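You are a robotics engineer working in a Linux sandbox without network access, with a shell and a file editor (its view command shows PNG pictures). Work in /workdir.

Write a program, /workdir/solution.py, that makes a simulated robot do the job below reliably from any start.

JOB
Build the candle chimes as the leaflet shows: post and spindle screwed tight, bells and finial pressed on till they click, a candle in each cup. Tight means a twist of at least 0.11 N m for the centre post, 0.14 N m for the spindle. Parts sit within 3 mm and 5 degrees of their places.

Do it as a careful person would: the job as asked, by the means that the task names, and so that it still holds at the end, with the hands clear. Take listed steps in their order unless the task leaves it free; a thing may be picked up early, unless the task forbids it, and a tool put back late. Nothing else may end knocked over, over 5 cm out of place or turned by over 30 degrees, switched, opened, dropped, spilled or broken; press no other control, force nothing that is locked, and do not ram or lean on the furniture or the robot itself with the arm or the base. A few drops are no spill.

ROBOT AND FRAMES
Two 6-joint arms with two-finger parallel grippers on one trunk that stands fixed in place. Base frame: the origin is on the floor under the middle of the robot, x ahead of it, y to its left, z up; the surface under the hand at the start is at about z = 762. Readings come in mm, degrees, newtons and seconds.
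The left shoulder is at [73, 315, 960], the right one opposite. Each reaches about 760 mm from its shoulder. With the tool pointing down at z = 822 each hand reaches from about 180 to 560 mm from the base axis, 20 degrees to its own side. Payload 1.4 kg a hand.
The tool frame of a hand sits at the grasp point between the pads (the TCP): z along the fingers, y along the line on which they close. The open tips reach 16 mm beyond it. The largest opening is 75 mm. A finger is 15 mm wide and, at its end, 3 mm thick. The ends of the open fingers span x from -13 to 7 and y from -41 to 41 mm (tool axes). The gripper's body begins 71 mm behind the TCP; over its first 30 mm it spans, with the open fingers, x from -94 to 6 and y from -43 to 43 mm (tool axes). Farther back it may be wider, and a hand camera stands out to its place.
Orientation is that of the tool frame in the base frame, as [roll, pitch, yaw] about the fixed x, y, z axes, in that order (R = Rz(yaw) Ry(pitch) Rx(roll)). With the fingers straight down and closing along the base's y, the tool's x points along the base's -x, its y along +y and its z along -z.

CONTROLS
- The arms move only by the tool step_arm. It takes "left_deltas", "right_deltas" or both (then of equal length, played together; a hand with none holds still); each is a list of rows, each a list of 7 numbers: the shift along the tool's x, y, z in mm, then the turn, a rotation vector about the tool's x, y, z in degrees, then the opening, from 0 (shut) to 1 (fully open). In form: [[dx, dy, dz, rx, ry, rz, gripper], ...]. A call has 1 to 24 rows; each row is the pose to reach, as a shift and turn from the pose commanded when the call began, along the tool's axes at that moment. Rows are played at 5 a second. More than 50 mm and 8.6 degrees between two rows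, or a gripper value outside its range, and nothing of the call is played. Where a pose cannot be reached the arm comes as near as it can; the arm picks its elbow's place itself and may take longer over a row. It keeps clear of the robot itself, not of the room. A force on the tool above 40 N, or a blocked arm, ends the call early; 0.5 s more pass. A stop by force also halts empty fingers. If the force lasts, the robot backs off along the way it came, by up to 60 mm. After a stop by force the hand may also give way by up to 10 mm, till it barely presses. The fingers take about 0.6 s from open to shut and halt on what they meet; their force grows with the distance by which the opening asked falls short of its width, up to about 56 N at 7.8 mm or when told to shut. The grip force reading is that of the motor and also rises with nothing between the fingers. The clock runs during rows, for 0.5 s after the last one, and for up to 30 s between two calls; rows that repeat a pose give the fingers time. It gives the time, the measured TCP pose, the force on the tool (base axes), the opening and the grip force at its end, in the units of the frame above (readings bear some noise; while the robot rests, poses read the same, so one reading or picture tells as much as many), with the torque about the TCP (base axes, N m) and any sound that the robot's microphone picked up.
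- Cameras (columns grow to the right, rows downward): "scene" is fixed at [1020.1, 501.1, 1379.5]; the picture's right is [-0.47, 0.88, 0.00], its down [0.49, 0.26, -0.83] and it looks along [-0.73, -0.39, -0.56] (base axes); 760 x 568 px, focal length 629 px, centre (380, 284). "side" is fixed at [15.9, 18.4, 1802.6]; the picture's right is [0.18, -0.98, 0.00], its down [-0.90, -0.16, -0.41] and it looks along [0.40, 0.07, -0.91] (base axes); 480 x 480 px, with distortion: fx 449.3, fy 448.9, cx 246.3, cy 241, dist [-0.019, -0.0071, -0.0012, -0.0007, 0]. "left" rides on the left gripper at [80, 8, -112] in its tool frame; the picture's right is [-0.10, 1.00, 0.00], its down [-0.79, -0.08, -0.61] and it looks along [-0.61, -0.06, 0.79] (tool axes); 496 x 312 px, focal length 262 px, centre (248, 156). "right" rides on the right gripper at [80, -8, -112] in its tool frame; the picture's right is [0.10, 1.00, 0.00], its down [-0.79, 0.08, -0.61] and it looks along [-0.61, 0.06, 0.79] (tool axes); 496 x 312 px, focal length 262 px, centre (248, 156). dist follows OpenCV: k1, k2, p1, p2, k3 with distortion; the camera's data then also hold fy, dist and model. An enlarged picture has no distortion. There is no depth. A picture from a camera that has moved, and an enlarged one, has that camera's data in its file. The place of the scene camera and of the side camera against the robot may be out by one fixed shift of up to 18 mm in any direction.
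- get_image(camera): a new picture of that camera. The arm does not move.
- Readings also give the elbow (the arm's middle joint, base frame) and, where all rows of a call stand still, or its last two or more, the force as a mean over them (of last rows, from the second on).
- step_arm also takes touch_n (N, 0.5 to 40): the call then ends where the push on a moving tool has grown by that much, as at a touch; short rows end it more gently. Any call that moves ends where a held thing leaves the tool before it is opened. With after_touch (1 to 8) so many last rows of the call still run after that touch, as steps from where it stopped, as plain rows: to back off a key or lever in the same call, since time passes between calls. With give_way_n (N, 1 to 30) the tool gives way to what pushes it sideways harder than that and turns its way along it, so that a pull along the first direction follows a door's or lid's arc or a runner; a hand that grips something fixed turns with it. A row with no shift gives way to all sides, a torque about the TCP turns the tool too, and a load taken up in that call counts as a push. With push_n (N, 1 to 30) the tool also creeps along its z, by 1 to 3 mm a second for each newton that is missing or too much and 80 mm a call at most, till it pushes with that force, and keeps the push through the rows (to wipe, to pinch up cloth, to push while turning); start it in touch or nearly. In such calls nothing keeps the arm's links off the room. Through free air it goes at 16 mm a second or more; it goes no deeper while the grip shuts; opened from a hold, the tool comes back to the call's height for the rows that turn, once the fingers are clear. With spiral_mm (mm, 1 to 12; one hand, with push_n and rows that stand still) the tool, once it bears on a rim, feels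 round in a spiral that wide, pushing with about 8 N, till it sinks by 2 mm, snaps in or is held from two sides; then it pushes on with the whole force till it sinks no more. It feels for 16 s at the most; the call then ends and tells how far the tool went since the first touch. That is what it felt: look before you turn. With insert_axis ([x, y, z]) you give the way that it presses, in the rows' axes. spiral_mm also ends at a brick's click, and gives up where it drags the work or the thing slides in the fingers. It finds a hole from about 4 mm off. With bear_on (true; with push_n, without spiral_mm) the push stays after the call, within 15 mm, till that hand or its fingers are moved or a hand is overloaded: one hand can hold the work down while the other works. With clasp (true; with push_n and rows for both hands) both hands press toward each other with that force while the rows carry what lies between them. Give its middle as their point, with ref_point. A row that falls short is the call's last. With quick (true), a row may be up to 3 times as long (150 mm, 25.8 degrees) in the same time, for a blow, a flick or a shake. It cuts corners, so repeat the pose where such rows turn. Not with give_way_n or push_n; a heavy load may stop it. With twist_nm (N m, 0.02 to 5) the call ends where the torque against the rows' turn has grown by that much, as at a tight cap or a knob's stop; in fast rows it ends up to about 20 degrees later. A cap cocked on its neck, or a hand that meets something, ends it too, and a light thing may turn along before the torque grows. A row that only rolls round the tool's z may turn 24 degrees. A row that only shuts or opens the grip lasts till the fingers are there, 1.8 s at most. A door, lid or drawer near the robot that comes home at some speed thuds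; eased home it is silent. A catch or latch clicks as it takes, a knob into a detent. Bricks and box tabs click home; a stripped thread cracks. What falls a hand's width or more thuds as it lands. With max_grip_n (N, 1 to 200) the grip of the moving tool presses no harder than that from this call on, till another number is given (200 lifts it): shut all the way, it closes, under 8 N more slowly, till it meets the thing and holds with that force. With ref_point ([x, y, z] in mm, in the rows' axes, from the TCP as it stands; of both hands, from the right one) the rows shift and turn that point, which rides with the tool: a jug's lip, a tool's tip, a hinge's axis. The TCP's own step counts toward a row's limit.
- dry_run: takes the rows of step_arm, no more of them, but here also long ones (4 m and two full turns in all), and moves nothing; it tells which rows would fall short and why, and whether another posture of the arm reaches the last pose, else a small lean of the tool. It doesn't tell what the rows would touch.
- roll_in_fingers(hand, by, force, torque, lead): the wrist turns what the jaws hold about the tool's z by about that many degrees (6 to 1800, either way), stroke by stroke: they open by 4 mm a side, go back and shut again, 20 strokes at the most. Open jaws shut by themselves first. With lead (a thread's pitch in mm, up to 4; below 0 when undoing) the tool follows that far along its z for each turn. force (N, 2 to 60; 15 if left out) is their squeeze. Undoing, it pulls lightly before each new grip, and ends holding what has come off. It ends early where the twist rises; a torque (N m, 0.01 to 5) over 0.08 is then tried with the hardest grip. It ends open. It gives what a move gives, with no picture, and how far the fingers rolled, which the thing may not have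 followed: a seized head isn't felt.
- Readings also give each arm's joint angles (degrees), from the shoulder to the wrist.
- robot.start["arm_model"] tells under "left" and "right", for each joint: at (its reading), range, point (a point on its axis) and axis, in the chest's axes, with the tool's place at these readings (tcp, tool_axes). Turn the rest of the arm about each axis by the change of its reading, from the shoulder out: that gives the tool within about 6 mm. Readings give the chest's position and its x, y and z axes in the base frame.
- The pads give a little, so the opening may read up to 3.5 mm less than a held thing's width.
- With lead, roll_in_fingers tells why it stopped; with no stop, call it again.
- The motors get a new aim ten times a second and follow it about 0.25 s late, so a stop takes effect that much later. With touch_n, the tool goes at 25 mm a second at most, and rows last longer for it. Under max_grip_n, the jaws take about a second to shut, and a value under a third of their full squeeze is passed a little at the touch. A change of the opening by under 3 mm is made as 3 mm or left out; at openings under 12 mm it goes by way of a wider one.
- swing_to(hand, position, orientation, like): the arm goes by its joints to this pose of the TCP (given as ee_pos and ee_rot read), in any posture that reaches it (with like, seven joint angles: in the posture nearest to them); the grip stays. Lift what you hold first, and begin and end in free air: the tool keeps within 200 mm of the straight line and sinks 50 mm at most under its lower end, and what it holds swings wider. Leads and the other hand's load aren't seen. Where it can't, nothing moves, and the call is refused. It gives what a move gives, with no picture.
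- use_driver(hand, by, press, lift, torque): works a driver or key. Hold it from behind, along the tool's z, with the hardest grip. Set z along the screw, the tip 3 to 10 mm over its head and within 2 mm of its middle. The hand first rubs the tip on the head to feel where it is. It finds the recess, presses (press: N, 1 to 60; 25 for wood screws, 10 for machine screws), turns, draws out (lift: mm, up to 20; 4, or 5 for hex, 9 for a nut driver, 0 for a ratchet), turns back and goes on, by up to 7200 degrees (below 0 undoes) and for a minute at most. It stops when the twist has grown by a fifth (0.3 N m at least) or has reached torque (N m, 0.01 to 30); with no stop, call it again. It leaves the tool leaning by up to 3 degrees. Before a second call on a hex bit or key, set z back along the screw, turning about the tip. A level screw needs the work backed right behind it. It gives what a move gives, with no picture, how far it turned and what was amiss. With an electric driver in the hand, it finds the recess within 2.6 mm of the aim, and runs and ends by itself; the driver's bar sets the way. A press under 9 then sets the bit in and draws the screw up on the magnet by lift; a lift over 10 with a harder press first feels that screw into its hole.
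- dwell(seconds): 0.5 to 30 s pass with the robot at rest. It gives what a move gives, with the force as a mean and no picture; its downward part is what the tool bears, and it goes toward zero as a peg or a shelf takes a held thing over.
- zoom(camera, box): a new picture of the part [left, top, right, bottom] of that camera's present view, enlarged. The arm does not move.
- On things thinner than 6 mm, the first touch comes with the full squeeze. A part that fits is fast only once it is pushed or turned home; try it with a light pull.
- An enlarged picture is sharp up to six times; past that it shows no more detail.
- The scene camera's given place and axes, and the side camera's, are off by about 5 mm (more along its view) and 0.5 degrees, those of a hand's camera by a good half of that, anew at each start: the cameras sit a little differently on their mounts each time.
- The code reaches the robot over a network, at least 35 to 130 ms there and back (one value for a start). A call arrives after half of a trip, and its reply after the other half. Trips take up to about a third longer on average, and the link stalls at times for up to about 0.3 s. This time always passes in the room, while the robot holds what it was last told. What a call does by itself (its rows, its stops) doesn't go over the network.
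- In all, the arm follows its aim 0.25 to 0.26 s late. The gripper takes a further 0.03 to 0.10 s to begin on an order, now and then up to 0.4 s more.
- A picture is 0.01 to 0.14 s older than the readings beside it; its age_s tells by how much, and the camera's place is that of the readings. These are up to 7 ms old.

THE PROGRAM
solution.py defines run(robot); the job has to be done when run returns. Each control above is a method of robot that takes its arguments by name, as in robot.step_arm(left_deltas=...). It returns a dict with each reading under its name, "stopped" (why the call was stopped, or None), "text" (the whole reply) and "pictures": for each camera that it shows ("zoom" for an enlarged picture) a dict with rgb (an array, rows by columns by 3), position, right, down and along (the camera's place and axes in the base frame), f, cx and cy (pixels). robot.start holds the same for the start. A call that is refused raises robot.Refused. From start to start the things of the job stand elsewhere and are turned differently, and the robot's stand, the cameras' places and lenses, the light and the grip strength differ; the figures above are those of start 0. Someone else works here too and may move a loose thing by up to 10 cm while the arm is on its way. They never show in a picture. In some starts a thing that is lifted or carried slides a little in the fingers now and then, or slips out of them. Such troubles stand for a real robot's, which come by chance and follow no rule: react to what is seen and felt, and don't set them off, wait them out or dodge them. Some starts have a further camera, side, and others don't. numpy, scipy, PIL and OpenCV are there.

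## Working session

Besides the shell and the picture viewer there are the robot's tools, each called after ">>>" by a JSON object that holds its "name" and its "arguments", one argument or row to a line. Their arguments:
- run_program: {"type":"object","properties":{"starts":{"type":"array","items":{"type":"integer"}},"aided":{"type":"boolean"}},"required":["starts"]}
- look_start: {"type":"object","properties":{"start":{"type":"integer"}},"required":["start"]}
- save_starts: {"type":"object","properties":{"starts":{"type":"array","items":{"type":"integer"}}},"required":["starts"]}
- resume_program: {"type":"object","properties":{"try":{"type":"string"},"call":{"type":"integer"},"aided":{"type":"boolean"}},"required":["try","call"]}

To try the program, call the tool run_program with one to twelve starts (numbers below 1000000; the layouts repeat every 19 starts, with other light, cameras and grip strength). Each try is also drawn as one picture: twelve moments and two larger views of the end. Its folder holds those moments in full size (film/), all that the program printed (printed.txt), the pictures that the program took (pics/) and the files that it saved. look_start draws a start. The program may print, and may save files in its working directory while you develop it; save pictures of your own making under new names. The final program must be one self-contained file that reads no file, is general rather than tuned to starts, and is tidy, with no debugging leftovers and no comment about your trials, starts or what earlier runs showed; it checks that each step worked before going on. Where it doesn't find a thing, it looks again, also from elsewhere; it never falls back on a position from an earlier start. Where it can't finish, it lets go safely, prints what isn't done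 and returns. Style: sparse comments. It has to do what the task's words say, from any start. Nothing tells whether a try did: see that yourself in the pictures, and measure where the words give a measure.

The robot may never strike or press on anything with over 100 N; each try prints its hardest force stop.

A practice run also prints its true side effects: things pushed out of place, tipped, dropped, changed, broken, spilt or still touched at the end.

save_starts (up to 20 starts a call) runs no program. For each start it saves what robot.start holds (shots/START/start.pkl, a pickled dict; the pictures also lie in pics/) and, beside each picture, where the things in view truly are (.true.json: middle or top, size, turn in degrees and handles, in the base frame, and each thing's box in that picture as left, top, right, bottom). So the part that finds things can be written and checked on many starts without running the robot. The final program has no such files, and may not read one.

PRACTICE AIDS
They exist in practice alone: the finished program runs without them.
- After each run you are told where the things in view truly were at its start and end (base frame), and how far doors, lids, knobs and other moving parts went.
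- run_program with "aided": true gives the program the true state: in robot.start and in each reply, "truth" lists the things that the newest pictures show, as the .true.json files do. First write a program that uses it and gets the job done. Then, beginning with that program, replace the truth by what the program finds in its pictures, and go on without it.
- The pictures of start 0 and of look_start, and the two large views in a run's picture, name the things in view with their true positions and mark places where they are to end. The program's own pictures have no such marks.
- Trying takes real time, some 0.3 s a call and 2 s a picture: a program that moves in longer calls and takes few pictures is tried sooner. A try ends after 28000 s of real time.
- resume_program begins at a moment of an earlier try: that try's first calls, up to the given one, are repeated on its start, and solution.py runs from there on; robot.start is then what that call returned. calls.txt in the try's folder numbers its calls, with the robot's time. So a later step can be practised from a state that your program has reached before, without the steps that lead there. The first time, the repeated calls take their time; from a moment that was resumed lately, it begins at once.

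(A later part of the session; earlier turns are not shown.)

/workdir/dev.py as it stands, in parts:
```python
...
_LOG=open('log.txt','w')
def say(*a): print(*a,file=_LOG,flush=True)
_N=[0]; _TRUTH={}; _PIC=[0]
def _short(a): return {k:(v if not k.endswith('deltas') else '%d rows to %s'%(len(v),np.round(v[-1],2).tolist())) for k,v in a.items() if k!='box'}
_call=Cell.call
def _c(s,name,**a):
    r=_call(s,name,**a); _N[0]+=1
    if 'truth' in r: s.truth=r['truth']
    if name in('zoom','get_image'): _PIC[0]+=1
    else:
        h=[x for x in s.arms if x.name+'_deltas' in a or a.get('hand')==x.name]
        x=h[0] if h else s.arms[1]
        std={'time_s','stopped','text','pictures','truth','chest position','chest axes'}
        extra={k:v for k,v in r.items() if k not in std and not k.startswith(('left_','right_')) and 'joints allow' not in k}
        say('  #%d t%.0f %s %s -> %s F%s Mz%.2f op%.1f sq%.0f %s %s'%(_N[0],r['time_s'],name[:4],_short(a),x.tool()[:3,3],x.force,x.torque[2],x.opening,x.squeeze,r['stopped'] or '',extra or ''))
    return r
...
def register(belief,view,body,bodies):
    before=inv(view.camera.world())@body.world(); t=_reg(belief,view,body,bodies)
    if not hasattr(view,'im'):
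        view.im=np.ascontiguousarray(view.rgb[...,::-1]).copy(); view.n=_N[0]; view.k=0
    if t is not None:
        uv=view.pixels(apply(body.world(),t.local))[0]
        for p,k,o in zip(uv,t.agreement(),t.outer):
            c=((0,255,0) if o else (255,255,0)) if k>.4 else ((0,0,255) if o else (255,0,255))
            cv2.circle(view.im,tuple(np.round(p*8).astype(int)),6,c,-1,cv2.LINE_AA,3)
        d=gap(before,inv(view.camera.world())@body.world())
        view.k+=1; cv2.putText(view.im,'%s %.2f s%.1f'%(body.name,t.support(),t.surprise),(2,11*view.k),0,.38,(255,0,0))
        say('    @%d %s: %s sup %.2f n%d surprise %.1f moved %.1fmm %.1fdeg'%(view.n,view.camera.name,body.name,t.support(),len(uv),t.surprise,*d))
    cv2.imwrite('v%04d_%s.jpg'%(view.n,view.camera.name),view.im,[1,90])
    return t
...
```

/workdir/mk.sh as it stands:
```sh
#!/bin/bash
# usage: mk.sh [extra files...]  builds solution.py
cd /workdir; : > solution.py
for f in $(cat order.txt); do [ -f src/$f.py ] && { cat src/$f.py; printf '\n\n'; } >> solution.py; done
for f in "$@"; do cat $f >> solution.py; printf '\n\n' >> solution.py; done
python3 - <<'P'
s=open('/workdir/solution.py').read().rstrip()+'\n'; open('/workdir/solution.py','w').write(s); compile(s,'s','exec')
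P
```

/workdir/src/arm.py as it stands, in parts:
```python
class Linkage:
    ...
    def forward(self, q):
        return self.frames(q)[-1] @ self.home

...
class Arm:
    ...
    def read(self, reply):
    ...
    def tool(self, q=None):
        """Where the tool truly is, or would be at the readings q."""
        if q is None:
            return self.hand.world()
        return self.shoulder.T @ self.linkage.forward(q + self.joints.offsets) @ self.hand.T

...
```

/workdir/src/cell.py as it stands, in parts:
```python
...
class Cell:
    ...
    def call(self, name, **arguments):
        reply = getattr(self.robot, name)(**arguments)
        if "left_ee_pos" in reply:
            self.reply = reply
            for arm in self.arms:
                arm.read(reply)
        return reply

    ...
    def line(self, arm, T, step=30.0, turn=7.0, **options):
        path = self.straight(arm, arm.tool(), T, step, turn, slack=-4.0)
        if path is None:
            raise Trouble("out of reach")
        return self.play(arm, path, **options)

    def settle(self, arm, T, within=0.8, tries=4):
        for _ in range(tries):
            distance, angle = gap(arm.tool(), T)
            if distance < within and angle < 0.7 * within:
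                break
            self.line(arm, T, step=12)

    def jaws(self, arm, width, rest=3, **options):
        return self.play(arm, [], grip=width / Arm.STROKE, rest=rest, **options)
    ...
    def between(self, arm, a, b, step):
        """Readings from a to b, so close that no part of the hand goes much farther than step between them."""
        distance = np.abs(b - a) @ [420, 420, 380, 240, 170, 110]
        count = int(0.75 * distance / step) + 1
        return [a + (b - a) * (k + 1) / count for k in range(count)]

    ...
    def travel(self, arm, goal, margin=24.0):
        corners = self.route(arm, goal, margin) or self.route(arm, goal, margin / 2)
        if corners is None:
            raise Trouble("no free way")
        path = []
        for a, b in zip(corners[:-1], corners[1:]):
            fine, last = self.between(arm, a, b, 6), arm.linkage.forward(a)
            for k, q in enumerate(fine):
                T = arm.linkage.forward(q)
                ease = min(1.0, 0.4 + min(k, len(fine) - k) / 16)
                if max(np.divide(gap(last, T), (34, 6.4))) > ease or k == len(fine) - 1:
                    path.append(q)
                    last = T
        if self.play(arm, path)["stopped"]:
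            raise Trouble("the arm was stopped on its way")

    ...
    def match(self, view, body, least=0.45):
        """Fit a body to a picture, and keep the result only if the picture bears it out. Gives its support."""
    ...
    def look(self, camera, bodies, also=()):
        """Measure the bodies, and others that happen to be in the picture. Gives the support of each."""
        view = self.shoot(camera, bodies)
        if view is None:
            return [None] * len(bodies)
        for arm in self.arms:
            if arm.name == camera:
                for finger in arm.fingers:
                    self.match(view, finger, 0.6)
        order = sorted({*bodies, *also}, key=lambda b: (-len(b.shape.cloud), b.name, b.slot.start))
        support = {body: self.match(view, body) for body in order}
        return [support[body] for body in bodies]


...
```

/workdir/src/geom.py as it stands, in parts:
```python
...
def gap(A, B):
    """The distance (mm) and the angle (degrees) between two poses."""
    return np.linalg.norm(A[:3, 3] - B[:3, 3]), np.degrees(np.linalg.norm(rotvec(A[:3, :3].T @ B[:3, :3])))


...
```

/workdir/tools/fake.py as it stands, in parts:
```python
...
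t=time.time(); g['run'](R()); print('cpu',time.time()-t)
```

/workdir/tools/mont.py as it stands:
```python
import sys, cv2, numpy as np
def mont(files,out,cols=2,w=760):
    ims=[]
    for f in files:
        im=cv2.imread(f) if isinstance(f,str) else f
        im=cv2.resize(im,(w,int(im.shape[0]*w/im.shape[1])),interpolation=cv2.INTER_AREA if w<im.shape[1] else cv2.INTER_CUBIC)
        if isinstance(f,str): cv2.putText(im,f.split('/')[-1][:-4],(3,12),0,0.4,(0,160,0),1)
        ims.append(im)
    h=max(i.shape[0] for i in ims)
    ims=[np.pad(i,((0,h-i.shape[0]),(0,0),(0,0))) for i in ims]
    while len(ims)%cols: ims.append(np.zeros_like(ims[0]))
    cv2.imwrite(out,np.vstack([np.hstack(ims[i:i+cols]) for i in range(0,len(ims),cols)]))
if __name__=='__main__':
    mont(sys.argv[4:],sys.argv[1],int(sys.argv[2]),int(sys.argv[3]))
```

```bash
cd /workdir; grep -v 'finger sup' runs/006_start11/log.txt | grep -v 'TRUE base' | cut -c1-230 | sed "s/'right_deltas': //; s/'left_deltas': //" | awk '!/@(1|2) /' | head -120
```

```text
    @0 scene: base sup 0.83 n270 surprise 0.8 moved 11.8mm 0.3deg
    @0 side: base sup 0.79 n210 surprise 0.4 moved 11.1mm 0.3deg
  #3 t6 step {'10 rows to [76.69, 247.25, 21.0, -3.87, -9.41, -39.76, 1.0]'} -> [249.5 469.8 984.3] F[2.6 1.2 2.4] Mz0.04 op75.0 sq0  
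  #4 t9 step {'11 rows to [23.52, 24.75, 80.84, -12.09, -22.92, -55.62, 1.0]'} -> [248.8  -3.5 923.4] F[0.7 0.8 1. ] Mz-0.03 op75.0 sq0  
    @5 right: leaflet sup 0.29 n25 surprise 2.7 moved 90.8mm 9.2deg
    @5 right: base sup 0.71 n420 surprise 1.1 moved 7.9mm 2.6deg
    @5 right: rack sup 0.74 n111 surprise 0.5 moved 1.1mm 0.4deg
    @5 right: finial sup 0.74 n26 surprise 0.8 moved 1.4mm 5.6deg
    @5 right: bell sup 0.53 n44 surprise 0.8 moved 0.8mm 0.2deg
    @5 right: bell sup 0.67 n35 surprise 0.9 moved 2.0mm 0.1deg
    @5 right: candle sup 0.59 n17 surprise 0.1 moved 0.2mm 0.0deg
    @5 right: candle sup 0.67 n23 surprise 0.7 moved 0.9mm 0.0deg
    @5 right: candle sup 0.71 n32 surprise 3.6 moved 5.3mm 0.2deg
    @5 right: candle sup 0.75 n34 surprise 3.1 moved 5.2mm 0.1deg
  #6 t12 step {'11 rows to [-78.19, 23.81, 6.46, 13.87, 19.25, 55.39, 1.0]'} -> [261.4  76.5 952.5] F[-2.  -1.2 -0.4] Mz0.01 op75.0 sq0  
    @7 right: base sup 0.85 n420 surprise 0.8 moved 4.4mm 0.6deg
    @7 right: rack sup 0.65 n33 surprise 2.4 moved 3.0mm 0.3deg
  #8 t17 step {'17 rows to [-45.28, -48.93, 5.72, -9.61, 1.5, -108.76, 1.0]'} -> [309.9  30.1 945.4] F[-0.6  0.7  0.1] Mz-0.03 op75.0 sq0  
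    @9 right: base sup 0.81 n420 surprise 0.4 moved 0.9mm 0.2deg
    @9 right: rack sup 0.66 n27 surprise 0.6 moved 0.6mm 0.1deg
offsets [ 1.3 -0.2  1.  -1.9  0.8 -0.8]
  #10 t23 step {'24 rows to [438.14, 226.14, -68.01, 17.96, -5.12, 150.09, 1.0]'} -> [ 250.7 -470.6  984. ] F[ 2.2 -2.   1.6] Mz0.01 op75.0 sq0  
  #11 t24 step {'1 rows to [0.0, 0.0, 0.0, 0.0, 0.0, 0.0, 1.0]'} -> [ 250.9 -470.5  983.9] F[ 1.  -0.3  0.3] Mz0.04 op75.0 sq0  
  #12 t27 step {'14 rows to [241.87, -251.49, 18.48, 25.06, -12.62, 80.18, 1.0]'} -> [231.1 126.7 924.8] F[ 1.2 -0.3  0.1] Mz-0.06 op75.0 sq0  
    @13 left: leaflet sup 0.74 n67 surprise 1.3 moved 66.2mm 7.3deg
    @13 left: wheel sup 0.02 n148 surprise 1.1 moved 6.7mm 0.5deg
    @13 left: base sup 0.09 n404 surprise 0.3 moved 2.4mm 0.3deg
    @13 left: arm sup 0.15 n131 surprise 0.2 moved 6.6mm 0.7deg
    @13 left: post sup 0.06 n49 surprise 0.9 moved 8.5mm 0.6deg
    @13 left: spindle sup 0.17 n59 surprise 1.1 moved 2.4mm 4.4deg
  #14 t30 step {'10 rows to [-60.73, 49.01, 8.18, 11.58, 21.87, 50.36, 1.0]'} -> [299.4 104.9 948.1] F[-1.   0.5 -0.1] Mz-0.02 op75.0 sq0  
    @15 left: base sup 0.06 n420 surprise 0.9 moved 4.0mm 0.9deg
  #16 t35 step {'18 rows to [-58.28, -22.65, 4.03, -9.3, 0.75, -109.46, 1.0]'} -> [266.8  51.5 949.9] F[-2.6  3.  -2.4] Mz-0.05 op75.0 sq0  
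    @17 left: base sup 0.07 n420 surprise 0.7 moved 3.9mm 1.1deg
    @17 left: rack sup 0.56 n50 surprise 1.1 moved 44.2mm 2.3deg
    @17 left: bell sup 0.10 n45 surprise 0.5 moved 5.0mm 0.5deg
offsets [ 1.9 -5.2 -0.1  4.7 -1.8 -2.6]
CHECKPOINT cal call 17
chosen left [ 65.5  51.7  71.2  58.5  91.5 -82.1] [40.4 33.9 95.7 51.9 91.3 12.1] 180.0
  #18 t38 step {'1 rows to [0.0, 0.0, 0.0, 0.0, 0.0, 0.0, 0.6]', 'max_grip_n': 40} -> [252.   71.1 975.1] F[-0.2  1.  -0.2] Mz0.00 op47.0 sq0  
  #19 t44 step {'24 rows to [13.03, -156.99, 51.05, 7.54, -1.27, 159.36, 0.6]'} -> [287.1 -83.9 925. ] F[-3.4  7.4 -2.8] Mz0.04 op47.0 sq0  
  #20 t45 step {'4 rows to [-22.95, -1.22, 31.89, -0.04, -0.07, 2.75, 0.6]'} -> [270.3 -96.6 891. ] F[ 1.2 -1.8  0.1] Mz-0.01 op47.0 sq0  
    @21 left: wheel sup 0.04 n42 surprise 0.2 moved 1.5mm 0.2deg
    @21 left: base sup 0.25 n73 surprise 2.2 moved 31.2mm 1.9deg
    @21 left: arm sup 0.05 n101 surprise 1.2 moved 7.2mm 1.4deg
    @21 left: post sup 0.15 n213 surprise 0.7 moved 2.6mm 0.5deg
    @21 left: spindle sup 0.01 n58 surprise 0.4 moved 2.6mm 3.0deg
    @22 scene: post sup 0.60 n420 surprise 0.6 moved 0.5mm 0.2deg
  #23 t47 step {'3 rows to [-1.75, -0.08, 22.43, -0.25, -0.27, -0.38, 0.6]'} -> [ 271.2 -100.5  887.4] F[ 2.7 -5.2  8.1] Mz-0.07 op46.8 sq0  
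  #24 t48 step {'3 rows to [-0.63, -3.93, 18.37, 0.85, -0.26, -0.09, 0.6]'} -> [ 271.2 -100.8  885.9] F[ 2.2 -2.5 11.8] Mz-0.03 op46.8 sq0  
    @25 left: wheel sup 0.00 n51 surprise 0.1 moved 0.2mm 0.2deg
    @25 left: base sup 0.24 n71 surprise 1.7 moved 29.5mm 1.7deg
    @25 left: arm sup 0.22 n45 surprise 1.9 moved 11.7mm 3.1deg
    @25 left: post sup 0.14 n207 surprise 0.4 moved 2.1mm 0.2deg
    @25 left: spindle sup 0.02 n64 surprise 0.1 moved 1.9mm 0.1deg
  #26 t51 step {'6 rows to [-0.6, -6.85, 37.18, 2.08, -0.06, -0.03, 0.6]'} -> [ 271.2 -103.7  884.4] F[-1.3  3.5 23.2] Mz-0.09 op44.2 sq1  
    @27 left: post sup 0.15 n208 surprise 0.6 moved 2.1mm 0.2deg
  #28 t53 step {'5 rows to [0.63, -10.0, 37.4, 2.99, -0.46, -0.06, 0.6]'} -> [273.5 -97.4 889.7] F[ 0.3 -0.5  1.1] Mz-0.05 op44.0 sq0 stopped in row 5 (left hand): the arm was blocked (hand on something outside); th
  #29 t54 step {'5 rows to [-5.85, -5.44, 42.73, 1.79, -1.76, 0.05, 0.6]'} -> [ 274.1 -102.2  886.1] F[-2.7  2.9 17.5] Mz-0.05 op44.4 sq2  {'stops so far': 1}
  #30 t56 step {'5 rows to [-3.2, -10.39, 38.92, 3.08, -1.06, 0.14, 0.6]'} -> [ 272.8 -102.6  881.3] F[-1.5  3.  28.5] Mz-0.15 op44.6 sq4  {'stops so far': 1}
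  #31 t57 step {'4 rows to [-1.57, -9.06, 34.22, 2.49, -0.76, -0.06, 0.6]'} -> [273.2 -94.3 889.8] F[ 1.6 -2.5  1.4] Mz-0.01 op44.0 sq0 stopped in row 4 (left hand): the arm was blocked (hand on something outside); 
  #32 t60 step {'5 rows to [0.0, 0.0, 0.0, 0.0, 0.0, 0.0, 0.0]', 'max_grip_n': 40} -> [ 275.2 -103.2  889.3] F[ 0.  -0.4  3.3] Mz0.00 op18.4 sq36  {'stops so far': 2}
  #33 t62 step {'6 rows to [1.67, 5.44, -39.6, -0.0, -0.0, -0.0, 0.0]'} -> [ 271.1 -101.4  915. ] F[-0.2  1.2 -1. ] Mz0.01 op17.8 sq33  {'stops so far': 2}
    @34 left: post sup 0.02 n211 surprise 0.5 moved 1.6mm 0.8deg
    TRUE post [278.0, -117.0, 855.0] yaw -69.0 tilt 6 [786.0, 925.0] 
  #35 t67 step {'22 rows to [119.04, -128.7, -26.82, 5.01, 2.95, -118.22, 0.0]'} -> [298.1  66.8 937. ] F[ 1.5 -1.7 -0.4] Mz0.04 op17.4 sq34  {'stops so far': 2}
    @36 left: base sup 0.24 n395 surprise 2.8 moved 18.1mm 1.9deg
    @36 left: post sup 0.14 n204 surprise 1.5 moved 3.9mm 1.5deg
    @37 side: base sup 0.86 n420 surprise 0.3 moved 0.1mm 0.0deg
    @37 side: post sup 0.22 n181 surprise 1.2 moved 28.6mm 1.7deg
HOVER off [-5.   6.  25.7] tilt 1.6 sd [10.2  4.2  3.2]
    TRUE post [362.0, 57.0, 885.0] yaw 45.0 tilt 7 [815.0, 955.0] 
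  #38 t69 step {'2 rows to [-2.58, 3.21, 8.27, -0.69, -1.49, -0.07, 0.0]'} -> [302.1  68.7 928.8] F[ 0.6 -1.  -1.4] Mz0.02 op17.4 sq35  {'stops so far': 2}
  #39 t70 step {'2 rows to [-0.21, -0.69, 0.53, 0.21, 0.1, 0.08, 0.0]'} -> [302.2  67.1 929.1] F[ 4.9 -3.8  0.5] Mz-0.02 op17.4 sq35  {'stops so far': 2}
  #40 t71 step {'2 rows to [0.78, 0.69, 0.82, 0.03, 0.42, -0.51, 0.0]'} -> [303.5  69.5 928.9] F[ 0.2 -0.4 -0.5] Mz0.04 op17.4 sq35  {'stops so far': 2}
  #41 t72 step {'2 rows to [0.59, -2.15, 0.52, -0.09, 0.1, 0.08, 0.0]'} -> [302.8  68.7 928.2] F[ 0.4 -1.2 -0.1] Mz-0.01 op17.4 sq35  {'stops so far': 2}
    @42 left: base sup 0.20 n397 surprise 3.0 moved 19.2mm 1.9deg
    @42 left: post sup 0.14 n201 surprise 2.5 moved 9.4mm 2.3deg
    @43 side: base sup 0.87 n420 surprise 0.1 moved 0.0mm 0.0deg
    @43 side: post sup 0.21 n182 surprise 1.8 moved 27.3mm 1.7deg
HOVER off [ 0.5 -0.7 16.9] tilt 0.3 sd [10.1  4.2  3.3]
    TRUE post [367.0, 60.0, 878.0] yaw 45.0 tilt 8 [809.0, 948.0] 
CHECKPOINT hover call 43
  #44 t92 step {'3 rows to [0.0, 0.0, 0.0, 0.0, 0.0, 0.0, 0.0]', 'push_n': 8, 'spiral_mm': 4, 'insert_axis': [-0.02548354551778017, -0.0033516876684243028, 0.9996696229743185]} -> [304.6  66.4 886.5] F[-1.6  0.4  7.
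['the left tool went since the first touch: [-1.2, 0.4, -2.3]', 'stops so far: 2']
    @45 left: base sup 0.28 n420 surprise 1.6 moved 20.7mm 1.4deg
    @45 left: post sup 0.26 n153 surprise 2.5 moved 13.4mm 3.1deg
OFF [ -5.  -10.4  -3. ]
    TRUE post [364.0, 61.0, 841.0] yaw 45.0 tilt 8 [772.0, 911.0] 
CHECKPOINT on call 45
  #46 t154 roll {'hand': 'left', 'by': 720, 'force': 20, 'torque': 0.2, 'lead': 1} -> [320.8  46.9 862.6] F[-0.2  0.2 -0.3] Mz0.02 op0.0 sq0 the grip shut on nothing {'stops so far': 2, 'fingers rolled': 110.0, 'strokes': 2}
['stops so far: 2', 'fingers rolled: 110.0', 'strokes: 2', 'stopped: the grip shut on nothing']
    @47 left: base sup 0.13 n420 surprise 1.0 moved 6.6mm 1.3deg
    @47 left: post sup 0.47 n80 surprise 2.0 moved 9.3mm 7.7deg
OFF [-18.5  -9.3 -25.3]
    TRUE post [349.0, -48.0, 772.0] yaw 115.0 tilt 91 [756.0, 789.0] 
  #48 t157 roll {'hand': 'left', 'by': 720, 'force': 20, 'torque': 0.2, 'lead': 1} -> [323.4  49.5 859.2] F[-0.1  0.  -0.6] Mz-0.02 op0.0 sq0 the jaws are shut, and hold nothing {'stops so far': 2, 'fingers rolled': 0.0, 'strokes'
['stops so far: 2', 'fingers rolled: 0.0', 'strokes: 0', 'stopped: the jaws are shut, and hold nothing']
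    @49 left: base sup 0.14 n420 surprise 1.0 moved 9.1mm 5.9deg
    @49 left: post sup 0.49 n79 surprise 0.7 moved 2.3mm 8.2deg
OFF [-18.6  -9.  -25. ]
    TRUE post [349.0, -48.0, 772.0] yaw 115.0 tilt 91 [756.0, 789.0] 
  #50 t159 roll {'hand': 'left', 'by': 720, 'force': 20, 'torque': 0.2, 'lead': 1} -> [323.5  49.7 859.1] F[-0.1 -0.8 -0.7] Mz0.06 op0.0 sq0 the jaws are shut, and hold nothing {'stops so far': 2, 'fingers rolled': 0.0, 'strokes':
['stops so far: 2', 'fingers rolled: 0.0', 'strokes: 0', 'stopped: the jaws are shut, and hold nothing']
    @51 left: base sup 0.15 n420 surprise 1.6 moved 8.1mm 7.4deg
    @51 left: post sup 0.54 n81 surprise 0.7 moved 2.5mm 4.4deg
OFF [-18.9  -9.4 -26. ]
    TRUE post [349.0, -48.0, 772.0] yaw 115.0 tilt 91 [756.0, 789.0] 
```

View /workdir/runs/006_start11/film.png

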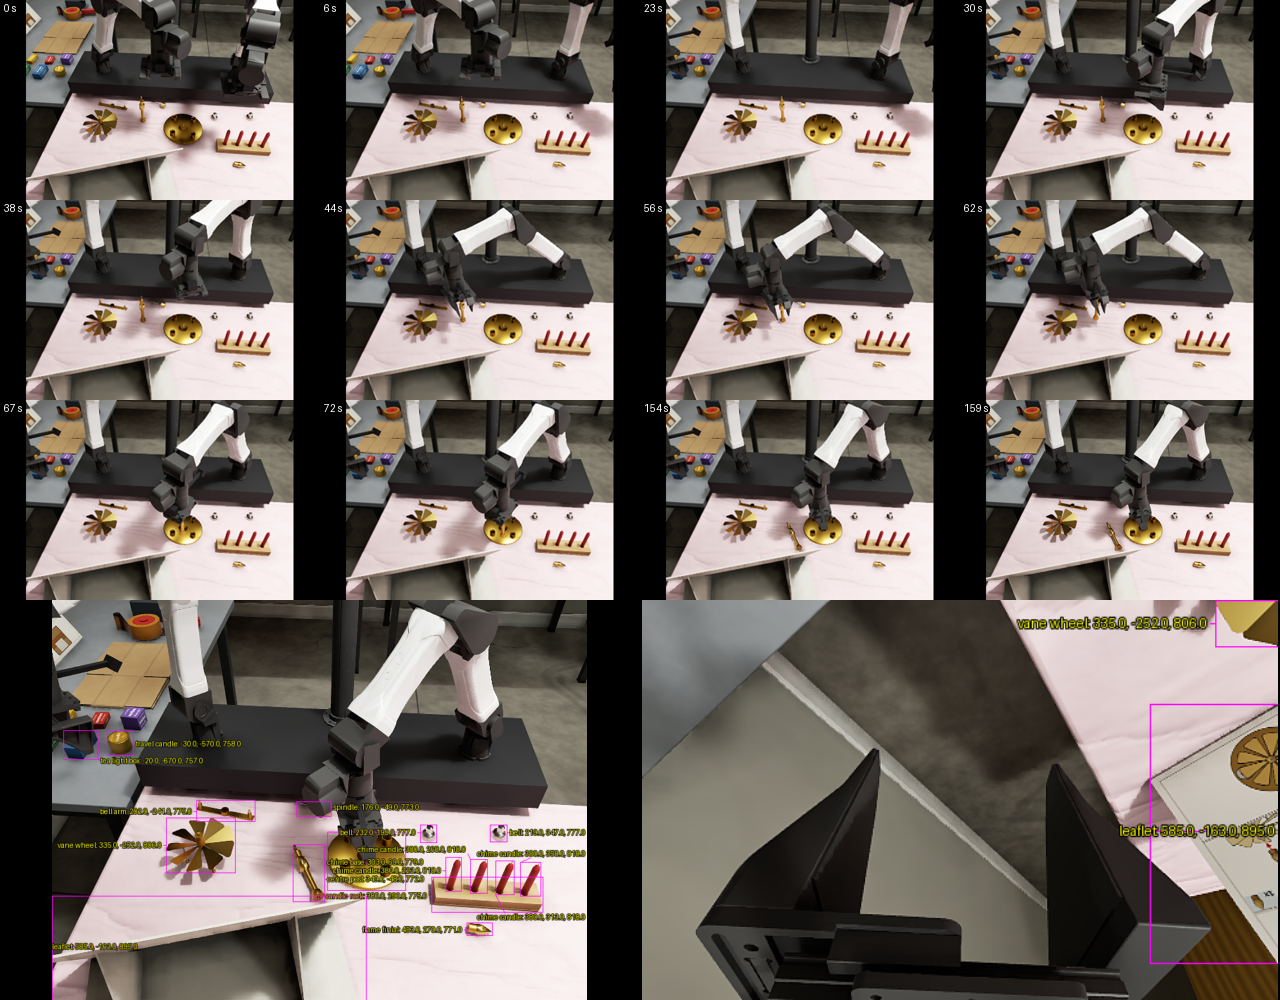

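```bash
cd /workdir; python3 - <<'E'
s=open('src/cell.py').read()
s=s.replace('''        order = sorted({*bodies, *also}, key=lambda b: (-len(b.shape.cloud), b.name, b.slot.start))
        support = {body: self.match(view, body) for body in order}
        return [support[body] for body in bodies]
''','''        support = {body: self.match(view, body) for body in sorted(bodies, key=lambda b: -len(b.shape.cloud))}
        for body in also if any(support.values()) else []:
            if body not in bodies and body.name not in ("leaflet", "rack"):
                self.match(view, body, 0.55)
        return [support[body] for body in bodies]
''')
s=s.replace('''            fine, last = self.between(arm, a, b, 6), arm.linkage.forward(a)
            for k, q in enumerate(fine):
                T = arm.linkage.forward(q)
                ease = min(1.0, 0.4 + min(k, len(fine) - k) / 16)
                if max(np.divide(gap(last, T), (34, 6.4))) > ease or k == len(fine) - 1:
                    path.append(q)
                    last = T
''','''            fine = self.between(arm, a, b, 3)
            poses, last = [arm.linkage.forward(q) for q in fine], arm.linkage.forward(a)
            for k, q in enumerate(fine):
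                ease = min(1.0, 0.45 + min(k, len(fine) - k) / 35)
                if k == len(fine) - 1 or max(np.divide(gap(last, poses[k + 1]), (44, 8.2))) > ease:
                    path.append(q)
                    last = poses[k]
''')
s=s.replace('''            self.line(arm, T, step=12)

''','''            self.line(arm, T, step=12, touch_n=9 if distance > 4 else None)
            if self.reply["stopped"]:
                break

''').replace("reply = getattr(self.robot, name)(**arguments)","reply = getattr(self.robot, name)(**{k: v for k, v in arguments.items() if v is not None})")
open('src/cell.py','w').write(s)
s=open('dev.py').read()
s=s.replace('''def say(*a): print(*a,file=_LOG,flush=True)''','''_OPEN=[None]
def say(*a,key=None):
    if key is None or key!=_OPEN[0]: print(file=_LOG); key and print(key,end=' ',file=_LOG)
    _OPEN[0]=key; print(*a,end=' ',file=_LOG,flush=True)''')
s=s.replace('''say('    @%d %s: %s sup %.2f n%d surprise %.1f moved %.1fmm %.1fdeg'%(view.n,view.camera.name,body.name,t.support(),len(uv),t.surprise,*d))''',
'''say('%s %.0f%s/%.1f'%(body.name[:4],100*t.support(),'!%.0f'%t.surprise if t.surprise>3 else '',d[0]),key='   @%d %s:'%(view.n,view.camera.name))''')
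s=s.replace('''def _short(a): return {k:(v if not k.endswith('deltas') else '%d rows to %s'%(len(v),np.round(v[-1],2).tolist())) for k,v in a.items() if k!='box'}''',
'''def _short(a): return ' '.join(('%s=%s'%(k[:6],v) if not k.endswith('deltas') else '%s%d %.1fmm %.1fd g%.0f'%(k[0].upper(),len(v),np.linalg.norm(v[-1][:3]),np.linalg.norm(v[-1][3:6]),75*v[-1][6])) for k,v in a.items() if k not in('box','insert_axis') and v is not None)''')
s=s.replace("say('  #%d t%.0f %s %s -> %s F%s Mz%.2f op%.1f sq%.0f %s %s'%(_N[0],r['time_s'],name[:4],_short(a),x.tool()[:3,3],x.force,x.torque[2],x.opening,x.squeeze,r['stopped'] or '',extra or ''))",
"say('  #%d t%.0f %s > %.1f %.1f %.1f F%.0f,%.0f,%.0f M%.2f op%.1f sq%.0f %s %s'%(_N[0],r['time_s'],_short(a),*x.tool()[:3,3],*x.force,x.torque[2],x.opening,x.squeeze,(r['stopped'] or '')[:110],extra or ''))")
s=s.replace("std={'time_s',","std={'stops so far','time_s',")
open('dev.py','w').write(s)
E
./mk.sh dev.py exp/x1.py; export OMP_NUM_THREADS=1 OPENBLAS_NUM_THREADS=1; python3 tools/fake.py 2 2>&1 | tail -3; python3 tools/mont.py /tmp/m.png 4 480 runs/006_start11/v00{01,02,05,07,09,13,22,37}_*.jpg
```

```text
cpu 9.606809377670288
```

>>> {"name": "run_program", "arguments": {
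  "starts": [2,11],
  "aided": true
}}

```text
start 2: the program ran to its end; ended at 215 s after 51 calls; force stops 0; side effects: none; picture: runs/007_start2/film.png
truly, at the start (base frame, mm): chime base middle [311.0, 26.0, 779.0], turned -85.0 degrees; chime candle middle [291.0, 319.0, 818.0], turned -87.0 degrees; chime candle middle [293.0, 274.0, 818.0], turned -87.0 degrees; chime candle middle [295.0, 229.0, 818.0], turned -87.0 degrees; chime candle middle [297.0, 184.0, 818.0], turned -87.0 degrees; bell arm middle [202.0, -203.0, 775.0], turned -83.0 degrees; vane wheel middle [384.0, -224.0, 806.0], turned 112.0 degrees; centre post middle [336.0, -90.0, 830.0], turned -105.0 degrees; spindle middle [463.0, -3.0, 773.0], turned -142.0 degrees; bell middle [361.0, 393.0, 777.0], turned -21.0 degrees; bell middle [486.0, 495.0, 777.0], turned -176.0 degrees; flame finial middle [272.0, 396.0, 771.0], turned 22.0 degrees; candle rack middle [294.0, 251.0, 775.0], turned -87.0 degrees; leaflet middle [620.0, 14.0, 895.0], turned -85.0 degrees
truly, at the end (base frame, mm): chime base middle [310.0, 30.0, 779.0], turned -88.0 degrees; chime candle middle [291.0, 319.0, 818.0], turned -87.0 degrees; chime candle middle [293.0, 274.0, 818.0], turned -87.0 degrees; chime candle middle [295.0, 229.0, 818.0], turned -87.0 degrees; chime candle middle [297.0, 184.0, 818.0], turned -87.0 degrees; bell arm middle [202.0, -203.0, 775.0], turned -83.0 degrees; vane wheel middle [384.0, -224.0, 806.0], turned 112.0 degrees; centre post middle [310.0, 30.0, 856.0], turned 179.0 degrees; spindle middle [463.0, -3.0, 773.0], turned -142.0 degrees; bell middle [361.0, 393.0, 777.0], turned -21.0 degrees; bell middle [486.0, 495.0, 777.0], turned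 -176.0 degrees; flame finial middle [272.0, 396.0, 771.0], turned 22.0 degrees; candle rack middle [294.0, 251.0, 775.0], turned -87.0 degrees; leaflet middle [620.0, 14.0, 895.0], turned -85.0 degrees

start 11: the program ran to its end; ended at 255 s after 51 calls; force stops 0; side effects: ch post is still touched; picture: runs/007_start11/film.png
truly, at the start (base frame, mm): chime base middle [303.0, 69.0, 779.0], turned 87.0 degrees; chime candle middle [380.0, 358.0, 818.0], turned -90.0 degrees; chime candle middle [380.0, 313.0, 818.0], turned -90.0 degrees; chime candle middle [380.0, 268.0, 818.0], turned -90.0 degrees; chime candle middle [380.0, 223.0, 818.0], turned -90.0 degrees; bell arm middle [202.0, -241.0, 775.0], turned -100.0 degrees; vane wheel middle [335.0, -252.0, 806.0], turned 162.0 degrees; centre post middle [269.0, -97.0, 830.0], turned -62.0 degrees; spindle middle [176.0, -49.0, 773.0], turned -147.0 degrees; bell middle [232.0, 199.0, 777.0], turned -149.0 degrees; bell middle [219.0, 347.0, 777.0], turned -105.0 degrees; flame finial middle [453.0, 270.0, 771.0], turned 84.0 degrees; candle rack middle [380.0, 290.0, 775.0], turned -90.0 degrees; leaflet middle [585.0, -163.0, 895.0], turned -73.0 degrees
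truly, at the end (base frame, mm): chime base middle [306.0, 70.0, 779.0], turned 88.0 degrees; chime candle middle [380.0, 358.0, 818.0], turned -90.0 degrees; chime candle middle [380.0, 313.0, 818.0], turned -90.0 degrees; chime candle middle [380.0, 268.0, 818.0], turned -90.0 degrees; chime candle middle [380.0, 223.0, 818.0], turned -90.0 degrees; bell arm middle [202.0, -241.0, 775.0], turned -100.0 degrees; vane wheel middle [335.0, -252.0, 806.0], turned 162.0 degrees; centre post middle [306.0, 70.0, 856.0], turned -46.0 degrees; spindle middle [176.0, -49.0, 773.0], turned -147.0 degrees; bell middle [232.0, 199.0, 777.0], turned -149.0 degrees; bell middle [219.0, 347.0, 777.0], turned -105.0 degrees; flame finial middle [453.0, 270.0, 771.0], turned 84.0 degrees; candle rack middle [380.0, 290.0, 775.0], turned -90.0 degrees; travel candle middle [-30.0, -570.0, 758.0], turned -168.0 degrees; leaflet middle [585.0, -163.0, 895.0], turned -73.0 degrees; tea light box middle [-20.0, -670.0, 757.0], turned 178.0 degrees
```

```bash
cd /workdir; for s in 2 11; do sed -n '/CHECKPOINT cal/,$p' runs/007_start$s/log.txt | cut -c1-250; done
```

```text
CHECKPOINT cal call 16 
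chosen right [34.4 31.1 96.  54.5 87.1  8.7] [50.  44.2 68.9 68.5 87.1  4.6] 180.0 
  #17 t37 L14 459.1mm 33.4d g75 > 250.8 469.7 985.4 F2,0,0 M0.00 op75.0 sq0   
  #18 t39 R1 0.0mm 0.0d g45 max_gr=40 > 250.0 -468.9 982.7 F1,-0,0 M0.02 op47.0 sq0   
  #19 t44 R14 386.2mm 70.8d g45 > 332.4 -92.8 892.4 F-1,-0,-1 M-0.03 op47.0 sq0   
   @20 right: fing 82/0.1 fing 93/0.1 post 75/2.7 base 78/0.7 whee 80/0.4 
   @21 side: post 81/0.5 
  #22 t46 R3 24.1mm 0.6d g45 touch_=9 > 336.4 -90.3 870.5 F0,1,1 M-0.01 op47.0 sq0   
  #23 t47 R2 3.4mm 0.6d g45 > 334.1 -91.8 867.1 F0,1,1 M-0.04 op47.0 sq0   
   @24 right: fing 77/0.1 fing 85/0.1 post 73/1.7 base 78/0.6 whee 77/0.3 spin 79/0.5 
  #25 t49 R4 18.4mm 0.3d g45 > 334.1 -93.2 850.8 F0,-1,0 M0.00 op47.0 sq0   
   @26 right: fing 67/0.1 fing 73/0.1 post 79/0.3 
  #27 t50 R2 4.5mm 0.1d g45 touch_=9 > 334.5 -91.2 846.9 F0,-0,1 M0.00 op47.0 sq0   
  #28 t51 R2 0.8mm 0.2d g45 > 333.8 -92.0 846.4 F1,-0,0 M0.02 op47.0 sq0   
  #29 t54 R5 0.0mm 0.0d g0 max_gr=40 > 333.4 -92.0 845.2 F-0,0,1 M-0.02 op21.0 sq36   
  #30 t55 R6 40.1mm 0.0d g0 > 332.8 -91.8 877.6 F-1,1,-1 M-0.01 op21.0 sq36   
   @31 right: fing 64/0.0 fing 49/0.0 post 73/0.4 
    TRUE post [336.0, -89.0, 862.0] yaw -105.0 tilt 0 [794.0, 931.0]  
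  #32 t58 R7 116.8mm 15.5d g0 > 309.5 25.1 900.0 F-3,-4,-3 M0.03 op21.0 sq36   
   @33 right: fing 65/0.0 fing 57/0.0 base 86/2.9 post 67/0.3 
   @34 side: base 82/0.1 post 74/0.7 
HOVER off [-3.3  4.4 32.6] tilt 0.9 sd [0.2 0.4 0.4] 
    TRUE base [311.0, 26.0, 779.0] yaw -85.0 tilt 0 [762.0, 796.0]  
    TRUE post [315.0, 29.0, 885.0] yaw -89.0 tilt 1 [816.0, 954.0]  
  #35 t60 R3 16.0mm 0.9d g0 touch_=9 > 308.5 21.4 885.4 F-2,-2,-1 M0.03 op21.0 sq37   
  #36 t61 R2 1.7mm 0.7d g0 > 308.1 23.2 883.8 F1,0,-1 M0.03 op21.0 sq37   
  #37 t62 R2 0.9mm 0.2d g0 > 308.2 23.0 883.8 F1,1,-1 M0.00 op21.0 sq37   
  #38 t63 R2 0.8mm 0.3d g0 > 307.9 22.5 883.4 F2,2,-0 M-0.03 op21.0 sq36   
   @39 right: fing 66/0.0 fing 57/0.0 base 88/0.9 post 68/0.1 
   @40 side: base 82/0.1 post 70/0.4 
HOVER off [ 0.8 -1.3 15.2] tilt 0.2 sd [0.2 0.3 0.3] 
    TRUE base [311.0, 26.0, 779.0] yaw -85.0 tilt 0 [762.0, 796.0]  
    TRUE post [310.0, 25.0, 868.0] yaw -89.0 tilt 0 [799.0, 936.0]  
  #41 t64 R2 2.2mm 0.2d g0 > 308.0 23.4 884.8 F5,6,-1 M-0.03 op21.0 sq37   
   @42 right: fing 67/0.0 fing 54/0.0 base 86/0.4 post 68/0.1 
   @43 side: base 84/0.0 post 70/0.3 
HOVER off [-0.5 -0.4 16.5] tilt 0.1 sd [0.2 0.3 0.3] 
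    TRUE base [311.0, 26.0, 779.0] yaw -85.0 tilt 0 [762.0, 796.0]  
    TRUE post [311.0, 26.0, 869.0] yaw -89.0 tilt 0 [801.0, 938.0]  
CHECKPOINT hover call 43 
  #44 t83 R3 0.0mm 0.0d g0 push_n=8 spiral=4 > 306.8 24.7 869.0 F2,-2,9 M0.03 op21.0 sq37  {'the right tool went since the first touch': [-0.1, 0.3, -0.9]} 
['the right tool went since the first touch: [-0.1, 0.3, -0.9]'] 
   @45 right: fing 67/0.0 fing 50/0.0 base 79/2.0 post 47/0.1 
OFF [-1.4  2.1 23.4] 
    TRUE base [311.0, 26.0, 779.0] yaw -85.0 tilt 0 [762.0, 796.0]  
    TRUE post [311.0, 26.0, 857.0] yaw -88.0 tilt 0 [788.0, 925.0]  
CHECKPOINT on call 45 
  #46 t141 hand=right by=720 force=20 torque=0.2 lead=1 > 308.9 31.2 862.0 F-4,-4,-1 M0.08 op37.0 sq16 the grip shut on nothing {'fingers rolled': 95.0, 'strokes': 3} 
['fingers rolled: 95.0', 'strokes: 3', 'stopped: the grip shut on nothing'] 
   @47 right: fing 55/0.0 fing 29/0.0 base 65/1.8 post 25/1.8 
OFF [-13.9  14.3  16.1] 
    TRUE base [311.0, 29.0, 783.0] yaw -87.0 tilt 4 [760.0, 807.0]  
    TRUE post [314.0, 32.0, 861.0] yaw 177.0 tilt 4 [791.0, 930.0]  
  #48 t142 hand=right by=720 force=20 torque=0.2 lead=1 > 309.0 30.6 860.7 F0,-0,-1 M-0.03 op23.5 sq7 the grip shut on nothing {'fingers rolled': 0.0, 'strokes': 0} 
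['fingers rolled: 0.0', 'strokes: 0', 'stopped: the grip shut on nothing'] 
   @49 right: fing 68/0.0 fing 34/0.0 base 73/2.9 post 28/2.6 
OFF [-13.6  13.9  16.4] 
    TRUE base [310.0, 29.0, 779.0] yaw -87.0 tilt 0 [762.0, 796.0]  
    TRUE post [310.0, 29.0, 856.0] yaw 176.0 tilt 0 [788.0, 925.0]  
  #50 t215 hand=right by=720 force=20 torque=0.2 lead=1 > 306.5 28.0 850.1 F-2,-1,-0 M0.04 op75.0 sq0  {'fingers rolled': 3.0, 'strokes': 3} 
['fingers rolled: 3.0', 'strokes: 3'] 
   @51 right: fing 64/0.0 fing 49/0.1 base 81/0.8 post 34/8.4 
OFF [-13.6  13.8  16.5] 
    TRUE base [310.0, 30.0, 779.0] yaw -88.0 tilt 0 [762.0, 796.0]  
    TRUE post [310.0, 30.0, 856.0] yaw 179.0 tilt 0 [788.0, 925.0]  
CHECKPOINT cal call 16 
chosen left [ 68.3  44.1  73.1  60.7  89.2 -82.5] [42.9 26.  97.4 54.3 89.1 11.5] 180.0 
  #17 t35 L1 0.0mm 0.0d g45 max_gr=40 > 267.8 51.5 949.8 F1,1,0 M-0.02 op47.0 sq0   
  #18 t41 L24 129.8mm 153.6d g45 > 265.8 -77.2 939.1 F0,1,0 M0.05 op47.0 sq0   
  #19 t43 L6 49.4mm 10.1d g45 > 269.3 -98.3 893.4 F0,-1,0 M-0.04 op47.0 sq0   
   @20 left: fing 58/0.1 fing 80/0.1 post 70/3.9 arm 80/0.7 spin 78/0.5 
   @21 scene: post 86/0.6 
  #22 t45 L3 21.7mm 1.2d g45 touch_=9 > 269.2 -96.4 866.4 F0,-1,-0 M-0.01 op47.0 sq0   
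  #23 t46 L2 2.8mm 0.4d g45 > 269.9 -98.2 868.3 F3,-8,0 M-0.01 op47.0 sq0   
   @24 left: fing 73/0.1 fing 81/0.0 post 72/1.5 arm 81/0.3 spin 82/0.2 
  #25 t48 L4 18.8mm 0.3d g45 > 271.2 -97.1 853.3 F-0,0,1 M0.00 op47.0 sq0   
   @26 left: fing 73/0.1 fing 77/0.0 post 75/0.4 
  #27 t49 L2 6.8mm 0.4d g45 touch_=9 > 269.7 -96.0 844.5 F-2,4,-0 M-0.01 op47.0 sq0   
  #28 t50 L2 2.8mm 0.3d g45 > 270.6 -97.9 845.9 F0,1,-1 M-0.02 op47.0 sq0   
  #29 t51 L2 1.3mm 0.3d g45 > 270.1 -98.1 847.2 F-1,1,-1 M0.02 op47.0 sq0   
  #30 t52 L2 0.9mm 0.2d g45 > 269.5 -97.2 845.9 F1,-0,0 M-0.04 op47.0 sq0   
  #31 t54 L5 0.0mm 0.0d g0 max_gr=40 > 269.8 -96.5 846.9 F1,-1,0 M0.00 op21.0 sq38   
  #32 t56 L6 40.0mm 0.0d g0 > 269.7 -95.4 879.3 F1,-0,-2 M0.01 op21.0 sq38   
   @33 left: fing 44/0.0 fing 63/0.0 post 74/1.1 
    TRUE post [268.0, -96.0, 863.0] yaw -62.0 tilt 0 [794.0, 931.0]  
  #34 t61 L22 168.1mm 124.9d g0 > 300.8 69.8 900.5 F1,-1,-0 M0.00 op21.0 sq38   
   @35 left: fing 51/0.0 fing 73/0.1 base 94/1.9 post 63/0.1 
   @36 side: base 89/0.1 post 88/0.7 
HOVER off [-0.5 -2.  32.7] tilt 0.1 sd [0.2 0.3 0.4] 
    TRUE base [303.0, 69.0, 779.0] yaw 87.0 tilt 0 [762.0, 796.0]  
    TRUE post [305.0, 67.0, 885.0] yaw 63.0 tilt 0 [817.0, 954.0]  
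  #37 t63 L3 15.8mm 0.1d g0 touch_=9 > 300.2 69.2 888.3 F0,-1,-0 M0.00 op21.0 sq38   
  #38 t64 L2 2.8mm 0.5d g0 > 300.1 70.2 885.7 F-1,1,-1 M0.01 op21.0 sq38   
   @39 left: fing 50/0.0 fing 70/0.1 base 93/1.1 post 66/0.0 
   @40 side: base 91/0.0 post 86/0.2 
HOVER off [-1.1 -0.1 17.2] tilt 0.1 sd [0.2 0.3 0.4] 
    TRUE base [303.0, 69.0, 779.0] yaw 87.0 tilt 0 [762.0, 796.0]  
    TRUE post [303.0, 68.0, 870.0] yaw 62.0 tilt 0 [801.0, 939.0]  
  #41 t66 L2 1.0mm 0.1d g0 > 300.4 69.8 885.9 F-0,-0,-0 M0.02 op21.0 sq38   
   @42 left: fing 50/0.0 fing 71/0.1 base 83/0.3 post 64/0.1 
   @43 side: base 91/0.0 post 71/0.2 
HOVER off [-0.6 -0.3 17.1] tilt 0.1 sd [0.1 0.2 0.3] 
    TRUE base [303.0, 69.0, 779.0] yaw 87.0 tilt 0 [762.0, 796.0]  
    TRUE post [303.0, 68.0, 870.0] yaw 62.0 tilt 0 [801.0, 938.0]  
CHECKPOINT hover call 43 
  #44 t84 L3 0.0mm 0.0d g0 push_n=8 spiral=4 > 299.1 68.4 870.8 F2,1,11 M-0.03 op21.0 sq38  {'the left tool went since the first touch': [0.0, -0.1, -1.0]} 
['the left tool went since the first touch: [0.0, -0.1, -1.0]'] 
   @45 left: fing 51/0.0 fing 70/0.0 base 89!3/2.5 post 46/0.0 
OFF [-1.2 -3.7 24. ] 
    TRUE base [303.0, 69.0, 779.0] yaw 87.0 tilt 0 [762.0, 796.0]  
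    TRUE post [303.0, 69.0, 857.0] yaw 63.0 tilt 0 [788.0, 925.0]  
CHECKPOINT on call 45 
  #46 t148 hand=left by=720 force=20 torque=0.2 lead=1 > 299.7 68.2 861.9 F-0,-0,0 M0.00 op75.0 sq0  {'fingers rolled': 122.0, 'strokes': 4} 
['fingers rolled: 122.0', 'strokes: 4'] 
   @47 left: fing 68/0.0 fing 82/0.0 base 88/2.4 post 70/6.1 
OFF [-0.   2.9 19.1] 
    TRUE base [303.0, 69.0, 779.0] yaw 87.0 tilt 0 [762.0, 796.0]  
    TRUE post [303.0, 69.0, 856.0] yaw -59.0 tilt 0 [788.0, 925.0]  
  #48 t204 hand=left by=720 force=20 torque=0.2 lead=1 > 296.8 62.8 854.9 F3,-4,0 M0.01 op30.6 sq0 the grip shut on nothing {'fingers rolled': 1.0, 'strokes': 1} 
['fingers rolled: 1.0', 'strokes: 1', 'stopped: the grip shut on nothing'] 
   @49 left: fing 53/0.0 fing 56/0.0 base 92/2.6 post 67/4.8 
OFF [ 0.2  0.8 23.2] 
    TRUE base [305.0, 69.0, 779.0] yaw 89.0 tilt 0 [762.0, 796.0]  
    TRUE post [305.0, 69.0, 856.0] yaw -57.0 tilt 0 [788.0, 925.0]  
  #50 t255 hand=left by=720 force=20 torque=0.2 lead=1 > 287.5 72.8 839.3 F-1,-0,1 M-0.02 op0.0 sq0 the grip shut on nothing {'fingers rolled': 0.0, 'strokes': 0} 
['fingers rolled: 0.0', 'strokes: 0', 'stopped: the grip shut on nothing'] 
   @51 left: base 91/2.0 post 75/2.5 
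OFF [ 0.3 -0.1 25.5] 
    TRUE base [306.0, 70.0, 779.0] yaw 88.0 tilt 0 [762.0, 796.0]  
    TRUE post [306.0, 70.0, 856.0] yaw -46.0 tilt 0 [788.0, 925.0]  
```

```bash
cd /workdir; ls runs/007_start11/pics | tail -14 | tr '\n' ' '; sed -n 44,47p runs/007_start11/calls.txt; python3 tools/mont.py /tmp/m.png 3 600 runs/007_start11/v00{42,43,45,47}_*.jpg runs/007_start2/v00{43,47}_*.jpg
```

```text
049_zoom.json 049_zoom.png 051_zoom.json 051_zoom.png 052_zoom.json 052_zoom.png 055_zoom.json 055_zoom.png 058_zoom.json 058_zoom.png 061_zoom.json 061_zoom.png 064_zoom.json 064_zoom.png 44 84.2 s step_arm
45 84.2 s zoom
46 147.7 s roll_in_fingers
47 147.7 s zoom
```

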